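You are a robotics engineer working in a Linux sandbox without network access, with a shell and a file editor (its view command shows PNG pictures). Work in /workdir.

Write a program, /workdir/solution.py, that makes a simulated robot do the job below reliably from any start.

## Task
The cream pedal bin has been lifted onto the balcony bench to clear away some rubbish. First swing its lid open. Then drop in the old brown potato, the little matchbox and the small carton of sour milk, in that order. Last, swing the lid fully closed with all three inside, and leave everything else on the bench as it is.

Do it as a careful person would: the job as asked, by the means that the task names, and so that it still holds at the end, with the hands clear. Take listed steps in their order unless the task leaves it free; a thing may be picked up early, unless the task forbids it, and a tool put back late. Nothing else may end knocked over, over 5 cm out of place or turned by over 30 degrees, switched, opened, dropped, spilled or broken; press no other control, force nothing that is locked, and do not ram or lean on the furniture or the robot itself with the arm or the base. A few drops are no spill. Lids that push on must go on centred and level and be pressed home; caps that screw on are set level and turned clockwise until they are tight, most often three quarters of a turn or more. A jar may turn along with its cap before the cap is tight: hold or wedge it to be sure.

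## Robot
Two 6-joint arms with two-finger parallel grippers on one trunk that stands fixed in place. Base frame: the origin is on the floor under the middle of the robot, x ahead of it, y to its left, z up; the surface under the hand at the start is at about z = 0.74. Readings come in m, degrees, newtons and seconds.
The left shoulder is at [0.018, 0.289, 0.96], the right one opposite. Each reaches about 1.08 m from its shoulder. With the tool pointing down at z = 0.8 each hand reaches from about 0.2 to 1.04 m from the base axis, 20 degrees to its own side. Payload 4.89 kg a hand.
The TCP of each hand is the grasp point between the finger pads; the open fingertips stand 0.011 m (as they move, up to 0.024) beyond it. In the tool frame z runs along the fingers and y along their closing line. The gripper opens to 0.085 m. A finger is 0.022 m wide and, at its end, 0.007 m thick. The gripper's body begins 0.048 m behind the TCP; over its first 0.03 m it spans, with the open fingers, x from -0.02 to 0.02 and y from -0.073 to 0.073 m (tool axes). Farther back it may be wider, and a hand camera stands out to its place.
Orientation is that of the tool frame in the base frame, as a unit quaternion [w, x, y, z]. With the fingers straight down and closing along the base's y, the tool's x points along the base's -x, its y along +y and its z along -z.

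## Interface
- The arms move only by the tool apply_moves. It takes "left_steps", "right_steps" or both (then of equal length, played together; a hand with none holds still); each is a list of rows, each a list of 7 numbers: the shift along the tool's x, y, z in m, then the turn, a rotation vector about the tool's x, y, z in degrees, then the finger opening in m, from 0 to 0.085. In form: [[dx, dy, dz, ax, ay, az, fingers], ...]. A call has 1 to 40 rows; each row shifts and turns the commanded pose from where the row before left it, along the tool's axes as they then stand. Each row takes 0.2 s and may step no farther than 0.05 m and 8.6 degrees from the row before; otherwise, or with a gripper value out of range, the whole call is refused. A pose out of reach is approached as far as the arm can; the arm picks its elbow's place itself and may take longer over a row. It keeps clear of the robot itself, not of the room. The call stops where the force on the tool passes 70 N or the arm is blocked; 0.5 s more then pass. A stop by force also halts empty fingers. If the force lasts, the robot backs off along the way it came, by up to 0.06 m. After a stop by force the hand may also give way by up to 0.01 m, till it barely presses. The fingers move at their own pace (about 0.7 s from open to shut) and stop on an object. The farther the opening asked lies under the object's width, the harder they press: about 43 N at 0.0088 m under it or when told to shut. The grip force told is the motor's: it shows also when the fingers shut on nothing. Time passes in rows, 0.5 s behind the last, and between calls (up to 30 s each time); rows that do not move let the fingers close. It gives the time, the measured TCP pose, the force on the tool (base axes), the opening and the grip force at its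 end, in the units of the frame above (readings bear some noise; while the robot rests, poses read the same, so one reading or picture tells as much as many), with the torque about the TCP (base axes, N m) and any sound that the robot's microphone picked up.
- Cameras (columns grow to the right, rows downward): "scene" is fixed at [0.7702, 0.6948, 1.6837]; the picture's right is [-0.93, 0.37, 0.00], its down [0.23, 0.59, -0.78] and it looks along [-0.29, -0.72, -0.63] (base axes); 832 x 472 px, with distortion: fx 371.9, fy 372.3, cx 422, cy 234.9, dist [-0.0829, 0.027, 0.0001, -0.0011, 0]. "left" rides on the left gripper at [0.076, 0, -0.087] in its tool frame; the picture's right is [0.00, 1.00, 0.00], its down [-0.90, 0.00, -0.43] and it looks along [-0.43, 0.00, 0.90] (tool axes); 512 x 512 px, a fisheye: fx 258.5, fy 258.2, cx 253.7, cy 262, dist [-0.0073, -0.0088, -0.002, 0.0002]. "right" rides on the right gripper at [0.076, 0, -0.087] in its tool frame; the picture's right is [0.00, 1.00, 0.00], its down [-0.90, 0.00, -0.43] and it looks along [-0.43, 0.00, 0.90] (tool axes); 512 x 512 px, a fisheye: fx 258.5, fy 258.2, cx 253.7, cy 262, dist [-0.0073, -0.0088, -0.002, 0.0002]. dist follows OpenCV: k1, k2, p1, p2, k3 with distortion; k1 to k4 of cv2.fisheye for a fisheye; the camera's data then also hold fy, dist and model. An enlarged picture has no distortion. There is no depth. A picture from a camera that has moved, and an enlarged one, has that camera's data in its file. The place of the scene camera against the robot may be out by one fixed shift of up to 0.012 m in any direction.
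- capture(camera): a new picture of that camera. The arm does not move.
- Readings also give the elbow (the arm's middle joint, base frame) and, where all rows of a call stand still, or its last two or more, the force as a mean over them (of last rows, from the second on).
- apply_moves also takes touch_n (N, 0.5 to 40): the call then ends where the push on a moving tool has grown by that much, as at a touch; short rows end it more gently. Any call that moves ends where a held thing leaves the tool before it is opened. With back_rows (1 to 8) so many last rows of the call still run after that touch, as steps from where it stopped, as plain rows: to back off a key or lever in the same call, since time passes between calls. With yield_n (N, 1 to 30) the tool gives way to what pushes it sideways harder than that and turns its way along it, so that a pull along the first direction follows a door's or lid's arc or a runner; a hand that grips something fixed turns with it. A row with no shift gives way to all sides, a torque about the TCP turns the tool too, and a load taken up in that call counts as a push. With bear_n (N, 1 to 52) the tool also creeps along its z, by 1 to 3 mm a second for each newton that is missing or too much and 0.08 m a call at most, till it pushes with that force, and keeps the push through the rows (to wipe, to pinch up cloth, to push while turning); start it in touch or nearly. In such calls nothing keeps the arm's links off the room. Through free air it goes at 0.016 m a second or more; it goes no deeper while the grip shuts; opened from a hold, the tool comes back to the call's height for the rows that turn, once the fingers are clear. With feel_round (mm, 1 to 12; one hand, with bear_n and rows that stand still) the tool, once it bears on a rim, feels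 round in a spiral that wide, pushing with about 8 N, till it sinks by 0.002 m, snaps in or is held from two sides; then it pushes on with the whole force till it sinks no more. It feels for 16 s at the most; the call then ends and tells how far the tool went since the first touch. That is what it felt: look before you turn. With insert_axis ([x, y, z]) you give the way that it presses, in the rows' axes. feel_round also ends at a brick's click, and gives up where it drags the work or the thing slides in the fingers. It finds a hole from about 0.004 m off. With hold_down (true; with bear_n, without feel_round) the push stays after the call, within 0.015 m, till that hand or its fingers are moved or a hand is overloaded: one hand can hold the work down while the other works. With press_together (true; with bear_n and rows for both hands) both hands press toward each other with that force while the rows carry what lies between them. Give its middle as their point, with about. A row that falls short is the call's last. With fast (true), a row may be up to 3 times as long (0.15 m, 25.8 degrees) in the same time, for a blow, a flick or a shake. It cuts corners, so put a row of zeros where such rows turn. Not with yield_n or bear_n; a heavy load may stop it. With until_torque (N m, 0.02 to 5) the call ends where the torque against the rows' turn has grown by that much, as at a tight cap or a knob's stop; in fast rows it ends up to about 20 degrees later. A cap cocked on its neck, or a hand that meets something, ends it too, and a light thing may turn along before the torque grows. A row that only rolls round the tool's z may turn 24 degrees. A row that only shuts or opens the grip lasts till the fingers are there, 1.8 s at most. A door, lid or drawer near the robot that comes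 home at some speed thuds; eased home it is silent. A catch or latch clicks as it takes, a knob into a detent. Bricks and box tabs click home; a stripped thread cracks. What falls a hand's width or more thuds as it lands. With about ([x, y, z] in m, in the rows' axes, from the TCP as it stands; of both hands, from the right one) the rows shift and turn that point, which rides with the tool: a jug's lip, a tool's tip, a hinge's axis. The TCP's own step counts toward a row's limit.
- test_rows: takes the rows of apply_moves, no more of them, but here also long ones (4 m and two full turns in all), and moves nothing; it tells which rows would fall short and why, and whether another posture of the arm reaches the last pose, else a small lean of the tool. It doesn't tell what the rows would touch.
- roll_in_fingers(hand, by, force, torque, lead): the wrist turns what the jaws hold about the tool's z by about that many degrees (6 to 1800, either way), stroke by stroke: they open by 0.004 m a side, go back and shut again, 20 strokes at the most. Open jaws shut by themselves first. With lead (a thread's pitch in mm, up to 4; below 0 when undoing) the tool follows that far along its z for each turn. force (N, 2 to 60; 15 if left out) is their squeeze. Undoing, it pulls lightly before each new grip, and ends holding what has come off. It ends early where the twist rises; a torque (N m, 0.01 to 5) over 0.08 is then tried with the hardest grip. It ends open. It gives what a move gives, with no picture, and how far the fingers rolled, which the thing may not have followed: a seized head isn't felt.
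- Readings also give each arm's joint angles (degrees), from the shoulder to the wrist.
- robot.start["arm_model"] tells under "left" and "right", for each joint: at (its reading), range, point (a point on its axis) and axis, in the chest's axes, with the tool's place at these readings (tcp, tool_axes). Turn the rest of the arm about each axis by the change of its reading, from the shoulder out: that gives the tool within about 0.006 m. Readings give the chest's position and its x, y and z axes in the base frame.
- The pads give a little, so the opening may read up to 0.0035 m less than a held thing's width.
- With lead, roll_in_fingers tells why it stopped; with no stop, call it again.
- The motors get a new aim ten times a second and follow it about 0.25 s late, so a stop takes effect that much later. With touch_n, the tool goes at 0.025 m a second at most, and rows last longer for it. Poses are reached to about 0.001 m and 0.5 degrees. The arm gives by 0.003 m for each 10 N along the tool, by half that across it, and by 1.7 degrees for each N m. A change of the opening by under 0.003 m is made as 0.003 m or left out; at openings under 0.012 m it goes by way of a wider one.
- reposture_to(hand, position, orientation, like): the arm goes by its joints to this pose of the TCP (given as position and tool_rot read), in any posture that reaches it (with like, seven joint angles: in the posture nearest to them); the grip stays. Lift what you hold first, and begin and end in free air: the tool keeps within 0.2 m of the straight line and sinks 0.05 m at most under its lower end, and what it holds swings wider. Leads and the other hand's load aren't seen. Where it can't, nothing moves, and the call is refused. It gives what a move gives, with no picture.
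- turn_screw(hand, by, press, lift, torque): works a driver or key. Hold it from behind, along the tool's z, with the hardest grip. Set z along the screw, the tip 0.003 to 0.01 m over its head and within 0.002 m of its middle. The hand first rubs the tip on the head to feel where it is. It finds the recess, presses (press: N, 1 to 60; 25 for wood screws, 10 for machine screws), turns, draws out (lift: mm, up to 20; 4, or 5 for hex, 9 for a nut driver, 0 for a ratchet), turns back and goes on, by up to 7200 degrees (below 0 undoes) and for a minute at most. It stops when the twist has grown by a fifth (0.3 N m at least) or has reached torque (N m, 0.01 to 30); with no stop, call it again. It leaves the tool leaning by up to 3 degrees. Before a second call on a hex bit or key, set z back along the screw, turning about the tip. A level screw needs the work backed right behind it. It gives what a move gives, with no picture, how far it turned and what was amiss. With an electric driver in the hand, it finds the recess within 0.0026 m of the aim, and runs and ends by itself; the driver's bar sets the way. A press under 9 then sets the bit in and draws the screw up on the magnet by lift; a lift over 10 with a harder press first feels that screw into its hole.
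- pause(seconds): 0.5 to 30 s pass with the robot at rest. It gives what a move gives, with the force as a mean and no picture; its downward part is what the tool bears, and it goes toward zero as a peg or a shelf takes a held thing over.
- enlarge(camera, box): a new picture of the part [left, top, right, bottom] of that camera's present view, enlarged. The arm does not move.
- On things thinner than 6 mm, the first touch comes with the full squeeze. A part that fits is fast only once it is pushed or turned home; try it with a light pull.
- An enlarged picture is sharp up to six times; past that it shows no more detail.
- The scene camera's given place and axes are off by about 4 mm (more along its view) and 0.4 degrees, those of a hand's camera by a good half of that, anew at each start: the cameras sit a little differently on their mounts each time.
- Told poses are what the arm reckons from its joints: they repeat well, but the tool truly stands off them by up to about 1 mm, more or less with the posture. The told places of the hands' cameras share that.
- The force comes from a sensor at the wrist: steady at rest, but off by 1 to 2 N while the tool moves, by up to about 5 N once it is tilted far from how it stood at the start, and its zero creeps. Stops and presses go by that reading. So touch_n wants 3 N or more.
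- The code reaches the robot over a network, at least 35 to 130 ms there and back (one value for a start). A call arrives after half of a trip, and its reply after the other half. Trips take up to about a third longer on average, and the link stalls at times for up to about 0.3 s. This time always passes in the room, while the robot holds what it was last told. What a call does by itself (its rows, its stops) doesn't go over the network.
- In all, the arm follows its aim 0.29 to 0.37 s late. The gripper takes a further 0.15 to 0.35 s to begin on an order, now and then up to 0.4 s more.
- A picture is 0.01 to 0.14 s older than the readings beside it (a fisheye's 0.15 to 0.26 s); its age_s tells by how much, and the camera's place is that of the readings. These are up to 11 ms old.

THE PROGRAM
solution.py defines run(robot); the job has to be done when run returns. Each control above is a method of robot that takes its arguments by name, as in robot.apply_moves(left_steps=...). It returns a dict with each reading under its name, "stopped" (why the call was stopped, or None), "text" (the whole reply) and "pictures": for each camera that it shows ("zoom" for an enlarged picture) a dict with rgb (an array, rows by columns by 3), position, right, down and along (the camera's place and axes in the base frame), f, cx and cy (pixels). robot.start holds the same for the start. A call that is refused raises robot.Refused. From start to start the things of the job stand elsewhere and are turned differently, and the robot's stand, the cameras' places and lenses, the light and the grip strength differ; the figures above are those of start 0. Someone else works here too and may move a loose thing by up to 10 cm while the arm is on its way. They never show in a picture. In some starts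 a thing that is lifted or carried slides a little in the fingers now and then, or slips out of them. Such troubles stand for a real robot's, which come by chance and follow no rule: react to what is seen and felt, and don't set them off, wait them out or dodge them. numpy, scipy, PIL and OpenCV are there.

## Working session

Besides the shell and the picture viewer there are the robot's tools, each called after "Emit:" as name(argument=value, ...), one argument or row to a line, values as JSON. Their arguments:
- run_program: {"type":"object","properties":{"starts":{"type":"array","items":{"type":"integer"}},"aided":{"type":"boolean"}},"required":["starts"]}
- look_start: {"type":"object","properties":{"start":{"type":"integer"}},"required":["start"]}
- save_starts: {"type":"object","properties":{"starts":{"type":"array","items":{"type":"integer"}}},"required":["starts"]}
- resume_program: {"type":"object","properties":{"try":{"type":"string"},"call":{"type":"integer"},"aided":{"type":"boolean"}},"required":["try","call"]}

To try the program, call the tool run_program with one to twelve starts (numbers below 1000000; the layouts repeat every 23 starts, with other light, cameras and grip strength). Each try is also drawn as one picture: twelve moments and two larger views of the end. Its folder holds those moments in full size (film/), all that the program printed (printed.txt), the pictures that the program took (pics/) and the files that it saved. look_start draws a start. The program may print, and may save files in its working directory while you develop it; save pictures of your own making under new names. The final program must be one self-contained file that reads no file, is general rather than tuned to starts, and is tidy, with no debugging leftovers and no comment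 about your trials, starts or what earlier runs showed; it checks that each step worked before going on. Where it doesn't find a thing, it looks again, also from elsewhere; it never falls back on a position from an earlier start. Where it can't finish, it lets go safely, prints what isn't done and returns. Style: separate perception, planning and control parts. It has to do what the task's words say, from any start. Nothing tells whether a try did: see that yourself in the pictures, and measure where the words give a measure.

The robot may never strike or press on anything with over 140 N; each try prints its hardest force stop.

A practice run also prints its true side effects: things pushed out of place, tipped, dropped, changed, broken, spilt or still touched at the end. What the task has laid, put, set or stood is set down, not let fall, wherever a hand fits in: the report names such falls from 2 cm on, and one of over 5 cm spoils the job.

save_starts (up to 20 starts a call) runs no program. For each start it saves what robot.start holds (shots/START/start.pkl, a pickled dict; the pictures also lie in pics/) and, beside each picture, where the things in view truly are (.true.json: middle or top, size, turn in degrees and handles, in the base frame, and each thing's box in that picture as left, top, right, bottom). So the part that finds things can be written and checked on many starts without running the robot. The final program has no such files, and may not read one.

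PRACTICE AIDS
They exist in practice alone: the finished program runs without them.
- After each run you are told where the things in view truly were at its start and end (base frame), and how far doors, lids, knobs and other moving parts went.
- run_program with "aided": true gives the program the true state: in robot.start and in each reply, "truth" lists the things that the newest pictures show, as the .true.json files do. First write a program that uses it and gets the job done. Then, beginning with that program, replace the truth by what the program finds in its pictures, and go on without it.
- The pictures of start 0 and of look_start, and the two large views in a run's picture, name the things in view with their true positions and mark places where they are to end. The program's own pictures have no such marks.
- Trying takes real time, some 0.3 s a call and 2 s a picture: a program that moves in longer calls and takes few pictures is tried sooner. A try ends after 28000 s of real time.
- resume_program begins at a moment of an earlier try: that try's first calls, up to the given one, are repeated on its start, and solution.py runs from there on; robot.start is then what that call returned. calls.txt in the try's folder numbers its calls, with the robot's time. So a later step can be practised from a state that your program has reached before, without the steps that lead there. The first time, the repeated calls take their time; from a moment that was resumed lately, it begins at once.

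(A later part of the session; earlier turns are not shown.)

```bash
cd /workdir; cat > tabulate.py <<'E'
import json,pickle,sys,numpy as np
def truth(s):
    T={}
    for c in ['scene','left','right']:
        for t in json.load(open(f'shots/{s}/pics/000_{c}.true.json'))['things']:
            T.setdefault(t['name'],dict(t,seen=[]))['seen'].append(c[0])
    return T
if __name__=='__main__':
  for s in range(40):
    T=truth(s); st=pickle.load(open(f'shots/{s}/start.pkl','rb'))
    print(s,'L',st['left_position'],'R',st['right_position'],'chest',st['chest position'],'scene',st['pictures']['scene']['position'])
    for n,t in sorted(T.items()):
        print('    ',n,{k:v for k,v in t.items() if k not in('name','box','moves','tilt')})
E
mv tabulate.py tab.py; python3 tab.py | head -150
```

```text
0 L [0.3375, 0.1911, 1.4612] R [0.359, -0.1475, 1.4608] chest [-0.0001, -0.0002, 0.96] scene [0.7702 0.6948 1.6837]
     matches box {'centre': [0.539, 0.3, 0.748], 'size': [0.055, 0.036, 0.016], 'yaw': 17.0, 'foot_top_z': [0.74, 0.756], 'seen': ['s', 'l', 'r']}
     milk box {'centre': [0.408, -0.277, 0.795], 'size': [0.06, 0.04, 0.11], 'yaw': 80.0, 'foot_top_z': [0.74, 0.85], 'seen': ['s', 'l', 'r']}
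     pedal bin {'centre': [0.635, 0.091, 0.912], 'size': [0.25, 0.25, 0.345], 'yaw': 155.0, 'foot_top_z': [0.74, 1.085], 'seen': ['s', 'l', 'r']}
     pedal bin lid {'centre': [0.635, 0.092, 1.103], 'handles': [[0.693, 0.215, 1.091]], 'axis': [0.9, -0.43, 0.0], 'pivot': [0.582, -0.022, 1.089], 'now': -0.0, 'shut_open': [0.0, 94.0], 'seen': ['s', 'l', 'r']}
     potato {'centre': [0.381, -0.046, 0.766], 'size': [0.083, 0.058, 0.053], 'yaw': -112.0, 'foot_top_z': [0.74, 0.793], 'seen': ['s', 'l', 'r']}
1 L [0.5126, 0.2822, 1.2294] R [0.3443, -0.1795, 1.4842] chest [0.0, 0.0, 0.96] scene [0.7124 0.7696 2.0551]
     matches box {'centre': [0.406, 0.149, 0.748], 'size': [0.055, 0.036, 0.016], 'yaw': -157.0, 'foot_top_z': [0.74, 0.756], 'seen': ['s', 'l', 'r']}
     milk box {'centre': [0.547, -0.476, 0.795], 'size': [0.06, 0.04, 0.11], 'yaw': -167.0, 'foot_top_z': [0.74, 0.85], 'seen': ['s', 'l', 'r']}
     pedal bin {'centre': [0.688, 0.029, 0.912], 'size': [0.25, 0.25, 0.345], 'yaw': -28.0, 'foot_top_z': [0.74, 1.085], 'seen': ['s', 'l', 'r']}
     pedal bin lid {'centre': [0.687, 0.028, 1.103], 'handles': [[0.623, -0.091, 1.091]], 'axis': [-0.88, 0.48, 0.0], 'pivot': [0.748, 0.139, 1.089], 'now': -0.0, 'shut_open': [0.0, 94.0], 'seen': ['s', 'l', 'r']}
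     potato {'centre': [0.457, -0.338, 0.766], 'size': [0.083, 0.058, 0.053], 'yaw': 1.0, 'foot_top_z': [0.74, 0.793], 'seen': ['s', 'l', 'r']}
2 L [0.3568, 0.1526, 1.4607] R [0.3741, -0.1033, 1.4607] chest [-0.0002, 0.0001, 0.9598] scene [0.3439 0.6221 1.8068]
     matches box {'centre': [0.403, 0.267, 0.748], 'size': [0.055, 0.036, 0.016], 'yaw': -148.0, 'foot_top_z': [0.74, 0.756], 'seen': ['s', 'l', 'r']}
     milk box {'centre': [0.483, -0.269, 0.795], 'size': [0.06, 0.04, 0.11], 'yaw': 43.0, 'foot_top_z': [0.74, 0.85], 'seen': ['s', 'l', 'r']}
     pedal bin {'centre': [0.653, 0.069, 0.912], 'size': [0.25, 0.25, 0.345], 'yaw': -94.0, 'foot_top_z': [0.74, 1.085], 'seen': ['s', 'l', 'r']}
     pedal bin lid {'centre': [0.652, 0.069, 1.103], 'handles': [[0.516, 0.08, 1.091]], 'axis': [0.08, 1.0, 0.0], 'pivot': [0.778, 0.059, 1.089], 'now': -0.0, 'shut_open': [0.0, 94.0], 'seen': ['s', 'l', 'r']}
     potato {'centre': [0.373, 0.003, 0.766], 'size': [0.083, 0.058, 0.053], 'yaw': 59.0, 'foot_top_z': [0.74, 0.793], 'seen': ['s', 'l', 'r']}
3 L [0.3059, 0.2394, 1.4607] R [0.3779, -0.0879, 1.4608] chest [-0.0002, 0.0001, 0.9599] scene [0.6004 0.6489 1.8813]
     matches box {'centre': [0.377, 0.387, 0.748], 'size': [0.055, 0.036, 0.016], 'yaw': -64.0, 'foot_top_z': [0.74, 0.756], 'seen': ['s', 'l', 'r']}
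     milk box {'centre': [0.447, -0.124, 0.795], 'size': [0.06, 0.04, 0.11], 'yaw': 159.0, 'foot_top_z': [0.74, 0.85], 'seen': ['s', 'l', 'r']}
     pedal bin {'centre': [0.685, 0.164, 0.912], 'size': [0.25, 0.25, 0.345], 'yaw': 147.0, 'foot_top_z': [0.74, 1.085], 'seen': ['s', 'l', 'r']}
     pedal bin lid {'centre': [0.686, 0.165, 1.103], 'handles': [[0.76, 0.279, 1.091]], 'axis': [0.84, -0.55, 0.0], 'pivot': [0.617, 0.059, 1.089], 'now': -0.0, 'shut_open': [0.0, 94.0], 'seen': ['s', 'l', 'r']}
     potato {'centre': [0.282, 0.052, 0.766], 'size': [0.083, 0.058, 0.053], 'yaw': -125.0, 'foot_top_z': [0.74, 0.793], 'seen': ['s', 'l', 'r']}
4 L [0.3116, 0.2301, 1.4612] R [0.3738, -0.1038, 1.4607] chest [-0.0001, -0.0001, 0.96] scene [-0.0252  0.7513  1.6332]
     matches box {'centre': [0.616, 0.373, 0.748], 'size': [0.055, 0.036, 0.016], 'yaw': -131.0, 'foot_top_z': [0.74, 0.756], 'seen': ['s', 'l', 'r']}
     milk box {'centre': [0.503, -0.272, 0.795], 'size': [0.06, 0.04, 0.11], 'yaw': 157.0, 'foot_top_z': [0.74, 0.85], 'seen': ['s', 'l', 'r']}
     pedal bin {'centre': [0.559, 0.147, 0.912], 'size': [0.25, 0.25, 0.345], 'yaw': -85.0, 'foot_top_z': [0.74, 1.085], 'seen': ['s', 'l', 'r']}
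     pedal bin lid {'centre': [0.558, 0.147, 1.103], 'handles': [[0.423, 0.135, 1.091]], 'axis': [-0.09, 1.0, 0.0], 'pivot': [0.684, 0.158, 1.089], 'now': -0.0, 'shut_open': [0.0, 94.0], 'seen': ['s', 'l', 'r']}
     potato {'centre': [0.527, -0.127, 0.766], 'size': [0.083, 0.058, 0.053], 'yaw': 80.0, 'foot_top_z': [0.74, 0.793], 'seen': ['s', 'l', 'r']}
5 L [0.3502, 0.1668, 1.4618] R [0.3628, -0.1366, 1.4607] chest [0.0001, 0.0001, 0.96] scene [0.8438 0.7019 1.6519]
     matches box {'centre': [0.597, 0.269, 0.748], 'size': [0.055, 0.036, 0.016], 'yaw': 111.0, 'foot_top_z': [0.74, 0.756], 'seen': ['s', 'l', 'r']}
     milk box {'centre': [0.523, -0.303, 0.795], 'size': [0.06, 0.04, 0.11], 'yaw': -57.0, 'foot_top_z': [0.74, 0.85], 'seen': ['s', 'l', 'r']}
     pedal bin {'centre': [0.783, 0.048, 0.912], 'size': [0.25, 0.25, 0.345], 'yaw': -170.0, 'foot_top_z': [0.74, 1.085], 'seen': ['s', 'l', 'r']}
     pedal bin lid {'centre': [0.783, 0.049, 1.103], 'handles': [[0.76, 0.183, 1.091]], 'axis': [0.99, 0.17, 0.0], 'pivot': [0.804, -0.075, 1.089], 'now': -0.0, 'shut_open': [0.0, 94.0], 'seen': ['s', 'l', 'r']}
     potato {'centre': [0.45, -0.141, 0.766], 'size': [0.083, 0.058, 0.053], 'yaw': 76.0, 'foot_top_z': [0.74, 0.793], 'seen': ['s', 'l', 'r']}
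6 L [0.3493, 0.1676, 1.4607] R [0.3681, -0.1213, 1.4605] chest [-0.0001, 0.0, 0.96] scene [0.4302 0.676  1.8366]
     matches box {'centre': [0.597, 0.324, 0.748], 'size': [0.055, 0.036, 0.016], 'yaw': -13.0, 'foot_top_z': [0.74, 0.756], 'seen': ['s', 'l', 'r']}
     milk box {'centre': [0.297, -0.283, 0.795], 'size': [0.06, 0.04, 0.11], 'yaw': 163.0, 'foot_top_z': [0.74, 0.85], 'seen': ['s', 'l', 'r']}
     pedal bin {'centre': [0.624, 0.11, 0.912], 'size': [0.25, 0.25, 0.345], 'yaw': -4.0, 'foot_top_z': [0.74, 1.085], 'seen': ['s', 'l', 'r']}
     pedal bin lid {'centre': [0.624, 0.109, 1.103], 'handles': [[0.615, -0.026, 1.091]], 'axis': [-1.0, 0.06, 0.0], 'pivot': [0.632, 0.235, 1.089], 'now': -0.0, 'shut_open': [0.0, 94.0], 'seen': ['s', 'l', 'r']}
     potato {'centre': [0.398, -0.087, 0.766], 'size': [0.083, 0.058, 0.053], 'yaw': 78.0, 'foot_top_z': [0.74, 0.793], 'seen': ['s', 'l', 'r']}
7 L [0.3436, 0.1805, 1.4609] R [0.3758, -0.0967, 1.46] chest [-0.0001, -0.0001, 0.9601] scene [ 0.2753 -0.7767  1.6118]
     matches box {'centre': [0.409, 0.341, 0.748], 'size': [0.055, 0.036, 0.016], 'yaw': 85.0, 'foot_top_z': [0.74, 0.756], 'seen': ['s', 'l', 'r']}
     milk box {'centre': [0.494, -0.289, 0.795], 'size': [0.06, 0.04, 0.11], 'yaw': -23.0, 'foot_top_z': [0.74, 0.85], 'seen': ['s', 'l', 'r']}
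     pedal bin {'centre': [0.537, 0.085, 0.912], 'size': [0.25, 0.25, 0.345], 'yaw': 101.0, 'foot_top_z': [0.74, 1.085], 'seen': ['s', 'l', 'r']}
     pedal bin lid {'centre': [0.538, 0.085, 1.103], 'handles': [[0.671, 0.111, 1.091]], 'axis': [0.19, -0.98, 0.0], 'pivot': [0.414, 0.061, 1.089], 'now': -0.0, 'shut_open': [0.0, 94.0], 'seen': ['s', 'l', 'r']}
     potato {'centre': [0.558, -0.13, 0.766], 'size': [0.083, 0.058, 0.053], 'yaw': -94.0, 'foot_top_z': [0.74, 0.793], 'seen': ['s', 'l', 'r']}
8 L [0.3483, 0.1708, 1.461] R [0.3706, -0.115, 1.4607] chest [0.0001, 0.0, 0.96] scene [ 0.5636 -0.4499  1.86  ]
     matches box {'centre': [0.454, 0.27, 0.748], 'size': [0.055, 0.036, 0.016], 'yaw': 91.0, 'foot_top_z': [0.74, 0.756], 'seen': ['s', 'l', 'r']}
     milk box {'centre': [0.551, -0.128, 0.795], 'size': [0.06, 0.04, 0.11], 'yaw': 0.0, 'foot_top_z': [0.74, 0.85], 'seen': ['s', 'l', 'r']}
     pedal bin {'centre': [0.678, 0.049, 0.912], 'size': [0.25, 0.25, 0.345], 'yaw': 171.0, 'foot_top_z': [0.74, 1.085], 'seen': ['s', 'l', 'r']}
     pedal bin lid {'centre': [0.678, 0.05, 1.103], 'handles': [[0.699, 0.184, 1.091]], 'axis': [0.99, -0.15, 0.0], 'pivot': [0.659, -0.075, 1.089], 'now': -0.0, 'shut_open': [0.0, 94.0], 'seen': ['s', 'l', 'r']}
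     potato {'centre': [0.34, -0.146, 0.766], 'size': [0.083, 0.058, 0.053], 'yaw': -98.0, 'foot_top_z': [0.74, 0.793], 'seen': ['s', 'l', 'r']}
9 L [0.323, 0.2158, 1.488] R [0.3707, -0.1151, 1.46] chest [-0.0, -0.0001, 0.9601] scene [0.2304 0.8158 1.6845]
     matches box {'centre': [0.614, 0.356, 0.748], 'size': [0.055, 0.036, 0.016], 'yaw': 115.0, 'foot_top_z': [0.74, 0.756], 'seen': ['s', 'l', 'r']}
     milk box {'centre': [0.315, -0.291, 0.795], 'size': [0.06, 0.04, 0.11], 'yaw': -93.0, 'foot_top_z': [0.74, 0.85], 'seen': ['s', 'l', 'r']}
     pedal bin {'centre': [0.637, 0.129, 0.912], 'size': [0.25, 0.25, 0.345], 'yaw': -73.0, 'foot_top_z': [0.74, 1.085], 'seen': ['s', 'l', 'r']}
     pedal bin lid {'centre': [0.636, 0.129, 1.103], 'handles': [[0.506, 0.089, 1.091]], 'axis': [-0.29, 0.96, 0.0], 'pivot': [0.757, 0.165, 1.089], 'now': -0.0, 'shut_open': [0.0, 94.0], 'seen': ['s', 'l', 'r']}
     potato {'centre': [0.476, -0.107, 0.766], 'size': [0.083, 0.058, 0.053], 'yaw': -38.0, 'foot_top_z': [0.74, 0.793], 'seen': ['s', 'l', 'r']}
10 L [0.3466, 0.1727, 1.4611] R [0.3715, -0.1114, 1.4607] chest [0.0001, -0.0001, 0.9601] scene [ 0.4557 -0.5814  1.8227]
     matches box {'centre': [0.584, 0.403, 0.748], 'size': [0.055, 0.036, 0.016], 'yaw': 61.0, 'foot_top_z': [0.74, 0.756], 'seen': ['s', 'l', 'r']}
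     milk box {'centre': [0.304, -0.205, 0.795], 'size': [0.06, 0.04, 0.11], 'yaw': 71.0, 'foot_top_z': [0.74, 0.85], 'seen': ['s', 'l', 'r']}
     pedal bin {'centre': [0.699, 0.123, 0.912], 'size': [0.25, 0.25, 0.345], 'yaw': 6.0, 'foot_top_z': [0.74, 1.085], 'seen': ['s', 'l', 'r']}
     pedal bin lid {'centre': [0.699, 0.122, 1.103], 'handles': [[0.714, -0.013, 1.091]], 'axis': [-0.99, -0.11, 0.0], 'pivot': [0.685, 0.247, 1.089], 'now': -0.0, 'shut_open': [0.0, 94.0], 'seen': ['s', 'l', 'r']}
     potato {'centre': [0.361, 0.053, 0.766], 'size': [0.083, 0.058, 0.053], 'yaw': 97.0, 'foot_top_z': [0.74, 0.793], 'seen': ['s', 'l', 'r']}
11 L [0.3157, 0.226, 1.4809] R [0.5124, -0.2817, 1.2292] chest [0.0001, 0.0001, 0.96] scene [ 0.7975 -0.5872  1.847 ]
     matches box {'centre': [0.372, 0.394, 0.748], 'size': [0.055, 0.036, 0.016], 'yaw': 172.0, 'foot_top_z': [0.74, 0.756], 'seen': ['s', 'l', 'r']}
     milk box {'centre': [0.544, -0.228, 0.795], 'size': [0.06, 0.04, 0.11], 'yaw': -14.0, 'foot_top_z': [0.74, 0.85], 'seen': ['s', 'l', 'r']}
     pedal bin {'centre': [0.736, 0.154, 0.912], 'size': [0.25, 0.25, 0.345], 'yaw': 178.0, 'foot_top_z': [0.74, 1.085], 'seen': ['s', 'l', 'r']}
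     pedal bin lid {'centre': [0.736, 0.155, 1.103], 'handles': [[0.742, 0.291, 1.091]], 'axis': [1.0, -0.04, 0.0], 'pivot': [0.731, 0.029, 1.089], 'now': -0.0, 'shut_open': [0.0, 94.0], 'seen': ['s', 'l', 'r']}
     potato {'centre': [0.508, -0.042, 0.766], 'size': [0.083, 0.058, 0.053], 'yaw': 32.0, 'foot_top_z': [0.74, 0.793], 'seen': ['s', 'l', 'r']}
12 L [0.3447, 0.1776, 1.4615] R [0.3734, -0.1046, 1.4606] chest [0.0, 0.0, 0.96] scene [0.1226 0.7648 1.6328]
     matches box {'centre': [0.59, 0.314, 0.748], 'size': [0.055, 0.036, 0.016], 'yaw': -22.0, 'foot_top_z': [0.74, 0.756], 'seen': ['s', 'l', 'r']}
     milk box {'centre': [0.428, -0.235, 0.795], 'size': [0.06, 0.04, 0.11], 'yaw': -67.0, 'foot_top_z': [0.74, 0.85], 'seen': ['s', 'l', 'r']}
     pedal bin {'centre': [0.612, 0.107, 0.912], 'size': [0.25, 0.25, 0.345], 'yaw': -164.0, 'foot_top_z': [0.74, 1.085], 'seen': ['s', 'l', 'r']}
     pedal bin lid {'centre': [0.612, 0.108, 1.103], 'handles': [[0.574, 0.239, 1.091]], 'axis': [0.96, 0.27, 0.0], 'pivot': [0.646, -0.013, 1.089], 'now': -0.0, 'shut_open': [0.0, 94.0], 'seen': ['s', 'l', 'r']}
     potato {'centre': [0.349, 0.012, 0.766], 'size': [0.083, 0.058, 0.053], 'yaw': 72.0, 'foot_top_z': [0.74, 0.793], 'seen': ['s', 'l', 'r']}
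13 L [0.3479, 0.1724, 1.4608] R [0.3627, -0.1384, 1.4603] chest [0.0001, -0.0001, 0.9599] scene [0.7096 1.0734 1.8004]
     matches box {'centre': [0.414, 0.296, 0.748], 'size': [0.055, 0.036, 0.016], 'yaw': -38.0, 'foot_top_z': [0.74, 0.756], 'seen': ['s', 'l', 'r']}
     milk box {'centre': [0.421, -0.283, 0.795], 'size': [0.06, 0.04, 0.11], 'yaw': 141.0, 'foot_top_z': [0.74, 0.85], 'seen': ['s', 'l', 'r']}
     pedal bin {'centre': [0.647, 0.122, 0.912], 'size': [0.25, 0.25, 0.345], 'yaw': 78.0, 'foot_top_z': [0.74, 1.085], 'seen': ['s', 'l', 'r']}
     pedal bin lid {'centre': [0.648, 0.122, 1.103], 'handles': [[0.781, 0.093, 1.091]], 'axis': [-0.21, -0.98, 0.0], 'pivot': [0.525, 0.149, 1.089], 'now': -0.0, 'shut_open': [0.0, 94.0], 'seen': ['s', 'l', 'r']}
     potato {'centre': [0.345, 0.023, 0.766], 'size': [0.083, 0.058, 0.053], 'yaw': -67.0, 'foot_top_z': [0.74, 0.793], 'seen': ['s', 'l', 'r']}
14 L [0.3478, 0.1729, 1.4611] R [0.3531, -0.1598, 1.4613] chest [-0.0, 0.0001, 0.96] scene [ 0.249  -0.7452  2.135 ]
     matches box {'centre': [0.455, 0.214, 0.748], 'size': [0.055, 0.036, 0.016], 'yaw': 105.0, 'foot_top_z': [0.74, 0.756], 'seen': ['s', 'l', 'r']}
     milk box {'centre': [0.363, -0.123, 0.795], 'size': [0.06, 0.04, 0.11], 'yaw': -162.0, 'foot_top_z': [0.74, 0.85], 'seen': ['s', 'l', 'r']}
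     pedal bin {'centre': [0.674, 0.016, 0.912], 'size': [0.25, 0.25, 0.345], 'yaw': -89.0, 'foot_top_z': [0.74, 1.085], 'seen': ['s', 'l', 'r']}
     pedal bin lid {'centre': [0.673, 0.016, 1.103], 'handles': [[0.537, 0.013, 1.091]], 'axis': [-0.02, 1.0, 0.0], 'pivot': [0.799, 0.019, 1.089], 'now': -0.0, 'shut_open': [0.0, 94.0], 'seen': ['s', 'l', 'r']}
     potato {'centre': [0.448, -0.252, 0.766], 'size': [0.083, 0.058, 0.053], 'yaw': -95.0, 'foot_top_z': [0.74, 0.793], 'seen': ['s', 'l', 'r']}
15 L [0.3324, 0.1999, 1.4608] R [0.3741, -0.1034, 1.4604] chest [-0.0001, 0.0, 0.96] scene [0.0996 0.8919 2.0466]
     matches box {'centre': [0.72, 0.226, 0.748], 'size': [0.055, 0.036, 0.016], 'yaw': 178.0, 'foot_top_z': [0.74, 0.756], 'seen': ['s', 'l', 'r']}
     milk box {'centre': [0.377, -0.191, 0.795], 'size': [0.06, 0.04, 0.11], 'yaw': 14.0, 'foot_top_z': [0.74, 0.85], 'seen': ['s', 'l', 'r']}
     pedal bin {'centre': [0.465, 0.091, 0.912], 'size': [0.25, 0.25, 0.345], 'yaw': 15.0, 'foot_top_z': [0.74, 1.085], 'seen': ['s', 'l', 'r']}
     pedal bin lid {'centre': [0.465, 0.09, 1.103], 'handles': [[0.501, -0.041, 1.091]], 'axis': [-0.97, -0.26, 0.0], 'pivot': [0.432, 0.212, 1.089], 'now': -0.0, 'shut_open': [0.0, 94.0], 'seen': ['s', 'l', 'r']}
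     potato {'centre': [0.699, 0.023, 0.766], 'size': [0.083, 0.058, 0.053], 'yaw': 98.0, 'foot_top_z': [0.74, 0.793], 'seen': ['s', 'l', 'r']}
16 L [0.311, 0.2325, 1.461] R [0.5126, -0.2819, 1.2294] chest [0.0001, 0.0001, 0.9599] scene [ 0.2348 -0.4915  1.887 ]
     matches box {'centre': [0.407, 0.375, 0.748], 'size': [0.055, 0.036, 0.016], 'yaw': 33.0, 'foot_top_z': [0.74, 0.756], 'seen': ['s', 'l', 'r']}
     milk box {'centre': [0.358, -0.022, 0.795], 'size': [0.06, 0.04, 0.11], 'yaw': 102.0, 'foot_top_z': [0.74, 0.85], 'seen': ['s', 'l', 'r']}
     pedal bin {'centre': [0.526, 0.137, 0.912], 'size': [0.25, 0.25, 0.345], 'yaw': -1.0, 'foot_top_z': [0.74, 1.085], 'seen': ['s', 'l', 'r']}
     pedal bin lid {'centre': [0.526, 0.136, 1.103], 'handles': [[0.524, 0.0, 1.091]], 'axis': [-1.0, 0.02, 0.0], 'pivot': [0.528, 0.262, 1.089], 'now': -0.0, 'shut_open': [0.0, 94.0], 'seen': ['s', 'l', 'r']}
     potato {'centre': [0.483, -0.134, 0.766], 'size': [0.083, 0.058, 0.053], 'yaw': 141.0, 'foot_top_z': [0.74, 0.793], 'seen': ['s', 'l', 'r']}
17 L [0.337, 0.1934, 1.4605] R [0.3703, -0.1152, 1.4603] chest [0.0001, -0.0002, 0.9599] scene [0.558  0.6075 1.8107]
     matches box {'centre': [0.601, 0.253, 0.748], 'size': [0.055, 0.036, 0.016], 'yaw': -178.0, 'foot_top_z': [0.74, 0.756], 'seen': ['s', 'l', 'r']}
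     milk box {'centre': [0.522, -0.255, 0.795], 'size': [0.06, 0.04, 0.11], 'yaw': 60.0, 'foot_top_z': [0.74, 0.85], 'seen': ['s', 'l', 'r']}
     pedal bin {'centre': [0.672, 0.052, 0.912], 'size': [0.25, 0.25, 0.345], 'yaw': -98.0, 'foot_top_z': [0.74, 1.085], 'seen': ['s', 'l', 'r']}
     pedal bin lid {'centre': [0.671, 0.052, 1.103], 'handles': [[0.536, 0.07, 1.091]], 'axis': [0.13, 0.99, 0.0], 'pivot': [0.796, 0.035, 1.089], 'now': -0.0, 'shut_open': [0.0, 94.0], 'seen': ['s', 'l', 'r']}
     potato {'centre': [0.34, -0.101, 0.766], 'size': [0.083, 0.058, 0.053], 'yaw': -31.0, 'foot_top_z': [0.74, 0.793], 'seen': ['s', 'l', 'r']}
18 L [0.3466, 0.175, 1.4607] R [0.3724, -0.1083, 1.4605] chest [0.0, -0.0, 0.96] scene [0.3637 0.6576 1.7873]
     matches box {'centre': [0.525, 0.304, 0.748], 'size': [0.055, 0.036, 0.016], 'yaw': -171.0, 'foot_top_z': [0.74, 0.756], 'seen': ['s', 'l', 'r']}
     milk box {'centre': [0.409, -0.272, 0.795], 'size': [0.06, 0.04, 0.11], 'yaw': 13.0, 'foot_top_z': [0.74, 0.85], 'seen': ['s', 'l', 'r']}
     pedal bin {'centre': [0.753, 0.124, 0.912], 'size': [0.25, 0.25, 0.345], 'yaw': -77.0, 'foot_top_z': [0.74, 1.085], 'seen': ['s', 'l', 'r']}
     pedal bin lid {'centre': [0.752, 0.124, 1.103], 'handles': [[0.619, 0.094, 1.091]], 'axis': [-0.22, 0.98, 0.0], 'pivot': [0.875, 0.151, 1.089], 'now': -0.0, 'shut_open': [0.0, 94.0], 'seen': ['s', 'l', 'r']}
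     potato {'centre': [0.475, 0.037, 0.766], 'size': [0.083, 0.058, 0.053], 'yaw': 122.0, 'foot_top_z': [0.74, 0.793], 'seen': ['s', 'l', 'r']}
19 L [0.3557, 0.1547, 1.4609] R [0.3633, -0.1347, 1.4615] chest [0.0002, 0.0, 0.9601] scene [0.2772 0.7234 1.7371]
     matches box {'centre': [0.571, 0.304, 0.748], 'size': [0.055, 0.036, 0.016], 'yaw': 17.0, 'foot_top_z': [0.74, 0.756], 'seen': ['s', 'l', 'r']}
     milk box {'centre': [0.492, -0.193, 0.795], 'size': [0.06, 0.04, 0.11], 'yaw': -47.0, 'foot_top_z': [0.74, 0.85], 'seen': ['s', 'l', 'r']}
     pedal bin {'centre': [0.591, 0.065, 0.912], 'size': [0.25, 0.25, 0.345], 'yaw': 81.0, 'foot_top_z': [0.74, 1.085], 'seen': ['s', 'l', 'r']}
     pedal bin lid {'centre': [0.592, 0.065, 1.103], 'handles': [[0.726, 0.045, 1.091]], 'axis': [-0.15, -0.99, 0.0], 'pivot': [0.467, 0.084, 1.089], 'now': -0.0, 'shut_open': [0.0, 94.0], 'seen': ['s', 'l', 'r']}
     potato {'centre': [0.381, -0.048, 0.766], 'size': [0.083, 0.058, 0.053], 'yaw': -17.0, 'foot_top_z': [0.74, 0.793], 'seen': ['s', 'l', 'r']}
20 L [0.3658, 0.1299, 1.461] R [0.3401, -0.1876, 1.4606] chest [0.0, -0.0, 0.96] scene [0.2794 0.6181 1.7393]
     matches box {'centre': [0.432, 0.062, 0.748], 'size': [0.055, 0.036, 0.016], 'yaw': -21.0, 'foot_top_z': [0.74, 0.756], 'seen': ['s', 'l', 'r']}
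     milk box {'centre': [0.359, -0.153, 0.795], 'size': [0.06, 0.04, 0.11], 'yaw': 142.0, 'foot_top_z': [0.74, 0.85], 'seen': ['s', 'l', 'r']}
     pedal bin {'centre': [0.665, 0.085, 0.912], 'size': [0.25, 0.25, 0.345], 'yaw': -9.0, 'foot_top_z': [0.74, 1.085], 'seen': ['s', 'l', 'r']}
     pedal bin lid {'centre': [0.665, 0.084, 1.103], 'handles': [[0.644, -0.05, 1.091]], 'axis': [-0.99, 0.15, 0.0], 'pivot': [0.684, 0.209, 1.089], 'now': -0.0, 'shut_open': [0.0, 94.0], 'seen': ['s', 'l', 'r']}
     potato {'centre': [0.264, -0.263, 0.766], 'size': [0.083, 0.058, 0.053], 'yaw': 104.0, 'foot_top_z': [0.74, 0.793], 'seen': ['s', 'l', 'r']}
21 L [0.316, 0.226, 1.4611] R [0.3787, -0.087, 1.4602] chest [-0.0002, -0.0001, 0.96] scene [0.2953 1.0521 2.0282]
     matches box {'centre': [0.545, 0.428, 0.748], 'size': [0.055, 0.036, 0.016], 'yaw': -10.0, 'foot_top_z': [0.74, 0.756], 'seen': ['s', 'l', 'r']}
     milk box {'centre': [0.428, -0.183, 0.795], 'size': [0.06, 0.04, 0.11], 'yaw': -131.0, 'foot_top_z': [0.74, 0.85], 'seen': ['s', 'l', 'r']}
     pedal bin {'centre': [0.524, 0.156, 0.912], 'size': [0.25, 0.25, 0.345], 'yaw': 68.0, 'foot_top_z': [0.74, 1.085], 'seen': ['s', 'l', 'r']}
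     pedal bin lid {'centre': [0.525, 0.156, 1.103], 'handles': [[0.651, 0.105, 1.091]], 'axis': [-0.37, -0.93, 0.0], 'pivot': [0.408, 0.203, 1.089], 'now': -0.0, 'shut_open': [0.0, 94.0], 'seen': ['s', 'l', 'r']}
     potato {'centre': [0.381, -0.061, 0.766], 'size': [0.083, 0.058, 0.053], 'yaw': 157.0, 'foot_top_z': [0.74, 0.793], 'seen': ['s', 'l', 'r']}
22 L [0.3305, 0.2032, 1.4611] R [0.3653, -0.129, 1.461] chest [-0.0001, -0.0001, 0.96] scene [0.7666 0.6923 1.8118]
     matches box {'centre': [0.599, 0.404, 0.748], 'size': [0.055, 0.036, 0.016], 'yaw': 20.0, 'foot_top_z': [0.74, 0.756], 'seen': ['s', 'l', 'r']}
     milk box {'centre': [0.473, -0.216, 0.795], 'size': [0.06, 0.04, 0.11], 'yaw': -131.0, 'foot_top_z': [0.74, 0.85], 'seen': ['s', 'l', 'r']}
     pedal bin {'centre': [0.708, 0.127, 0.912], 'size': [0.25, 0.25, 0.345], 'yaw': -3.0, 'foot_top_z': [0.74, 1.085], 'seen': ['s', 'l', 'r']}
     pedal bin lid {'centre': [0.708, 0.126, 1.103], 'handles': [[0.702, -0.01, 1.091]], 'axis': [-1.0, 0.04, 0.0], 'pivot': [0.714, 0.252, 1.089], 'now': -0.0, 'shut_open': [0.0, 94.0], 'seen': ['s', 'l', 'r']}
     potato {'centre': [0.362, 0.052, 0.766], 'size': [0.083, 0.058, 0.053], 'yaw': -17.0, 'foot_top_z': [0.74, 0.793], 'seen': ['s', 'l', 'r']}
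23 L [0.3258, 0.2112, 1.4608] R [0.372, -0.1076, 1.4605] chest [0.0001, 0.0001, 0.96] scene [0.6436 0.6621 1.7717]
     matches box {'centre': [0.539, 0.3, 0.748], 'size': [0.055, 0.036, 0.016], 'yaw': 17.0, 'foot_top_z': [0.74, 0.756], 'seen': ['s', 'l', 'r']}
     milk box {'centre': [0.408, -0.277, 0.795], 'size': [0.06, 0.04, 0.11], 'yaw': 80.0, 'foot_top_z': [0.74, 0.85], 'seen': ['s', 'l', 'r']}
     pedal bin {'centre': [0.635, 0.091, 0.912], 'size': [0.25, 0.25, 0.345], 'yaw': 155.0, 'foot_top_z': [0.74, 1.085], 'seen': ['s', 'l', 'r']}
     pedal bin lid {'centre': [0.635, 0.092, 1.103], 'handles': [[0.693, 0.215, 1.091]], 'axis': [0.9, -0.43, 0.0], 'pivot': [0.582, -0.022, 1.089], 'now': -0.0, 'shut_open': [0.0, 94.0], 'seen': ['s', 'l', 'r']}
     potato {'centre': [0.381, -0.046, 0.766], 'size': [0.083, 0.058, 0.053], 'yaw': -112.0, 'foot_top_z': [0.74, 0.793], 'seen': ['s', 'l', 'r']}
24 L [0.3673, 0.1273, 1.4606] R [0.3295, -0.2052, 1.4604] chest [-0.0, -0.0001, 0.9599] scene [0.7114 0.5697 1.7438]
     matches box {'centre': [0.406, 0.149, 0.748], 'size': [0.055, 0.036, 0.016], 'yaw': -157.0, 'foot_top_z': [0.74, 0.756], 'seen': ['s', 'l', 'r']}
     milk box {'centre': [0.547, -0.476, 0.795], 'size': [0.06, 0.04, 0.11], 'yaw': -167.0, 'foot_top_z': [0.74, 0.85], 'seen': ['s', 'l', 'r']}
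     pedal bin {'centre': [0.688, 0.029, 0.912], 'size': [0.25, 0.25, 0.345], 'yaw': -28.0, 'foot_top_z': [0.74, 1.085], 'seen': ['s', 'l', 'r']}
     pedal bin lid {'centre': [0.687, 0.028, 1.103], 'handles': [[0.623, -0.091, 1.091]], 'axis': [-0.88, 0.48, 0.0], 'pivot': [0.748, 0.139, 1.089], 'now': -0.0, 'shut_open': [0.0, 94.0], 'seen': ['s', 'l', 'r']}
     potato {'centre': [0.457, -0.338, 0.766], 'size': [0.083, 0.058, 0.053], 'yaw': 1.0, 'foot_top_z': [0.74, 0.793], 'seen': ['s', 'l', 'r']}Traceback (most recent call last):
  File "/workdir/tab.py", line 13, in <module>
    print('    ',n,{k:v for k,v in t.items() if k not in('name','box','moves','tilt')})
    ~~~~~^^^^^^^^^^^^^^^^^^^^^^^^^^^^^^^^^^^^^^^^^^^^^^^^^^^^^^^^^^^^^^^^^^^^^^^^^^^^^^
BrokenPipeError: [Errno 32] Broken pipe
```

```bash
cd /workdir; mkdir -p view; python3 -c "
import cv2,numpy as np
for c in ['left','right']:
  for b in range(2):
    ims=[cv2.imread(f'shots/{s}/pics/000_{c}.png')[60:400] for s in range(b*12,b*12+12)]
    for i,im in enumerate(ims): cv2.putText(im,str(b*12+i),(5,20),0,0.7,(0,255,255),2)
    cv2.imwrite(f'view/{c}{b}.png',np.vstack([np.hstack(ims[i:i+3]) for i in range(0,12,3)]))
ims=[cv2.imread(f'shots/{s}/pics/000_scene.png') for s in range(0,8)]
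print([i.shape for i in ims])
cv2.imwrite('view/scene0.png',np.vstack([np.hstack(ims[i:i+2]) for i in range(0,8,2)]))
"
```

```text
[(472, 832, 3), (472, 832, 3), (472, 832, 3), (472, 832, 3), (472, 832, 3), (472, 832, 3), (472, 832, 3), (472, 832, 3)]
```

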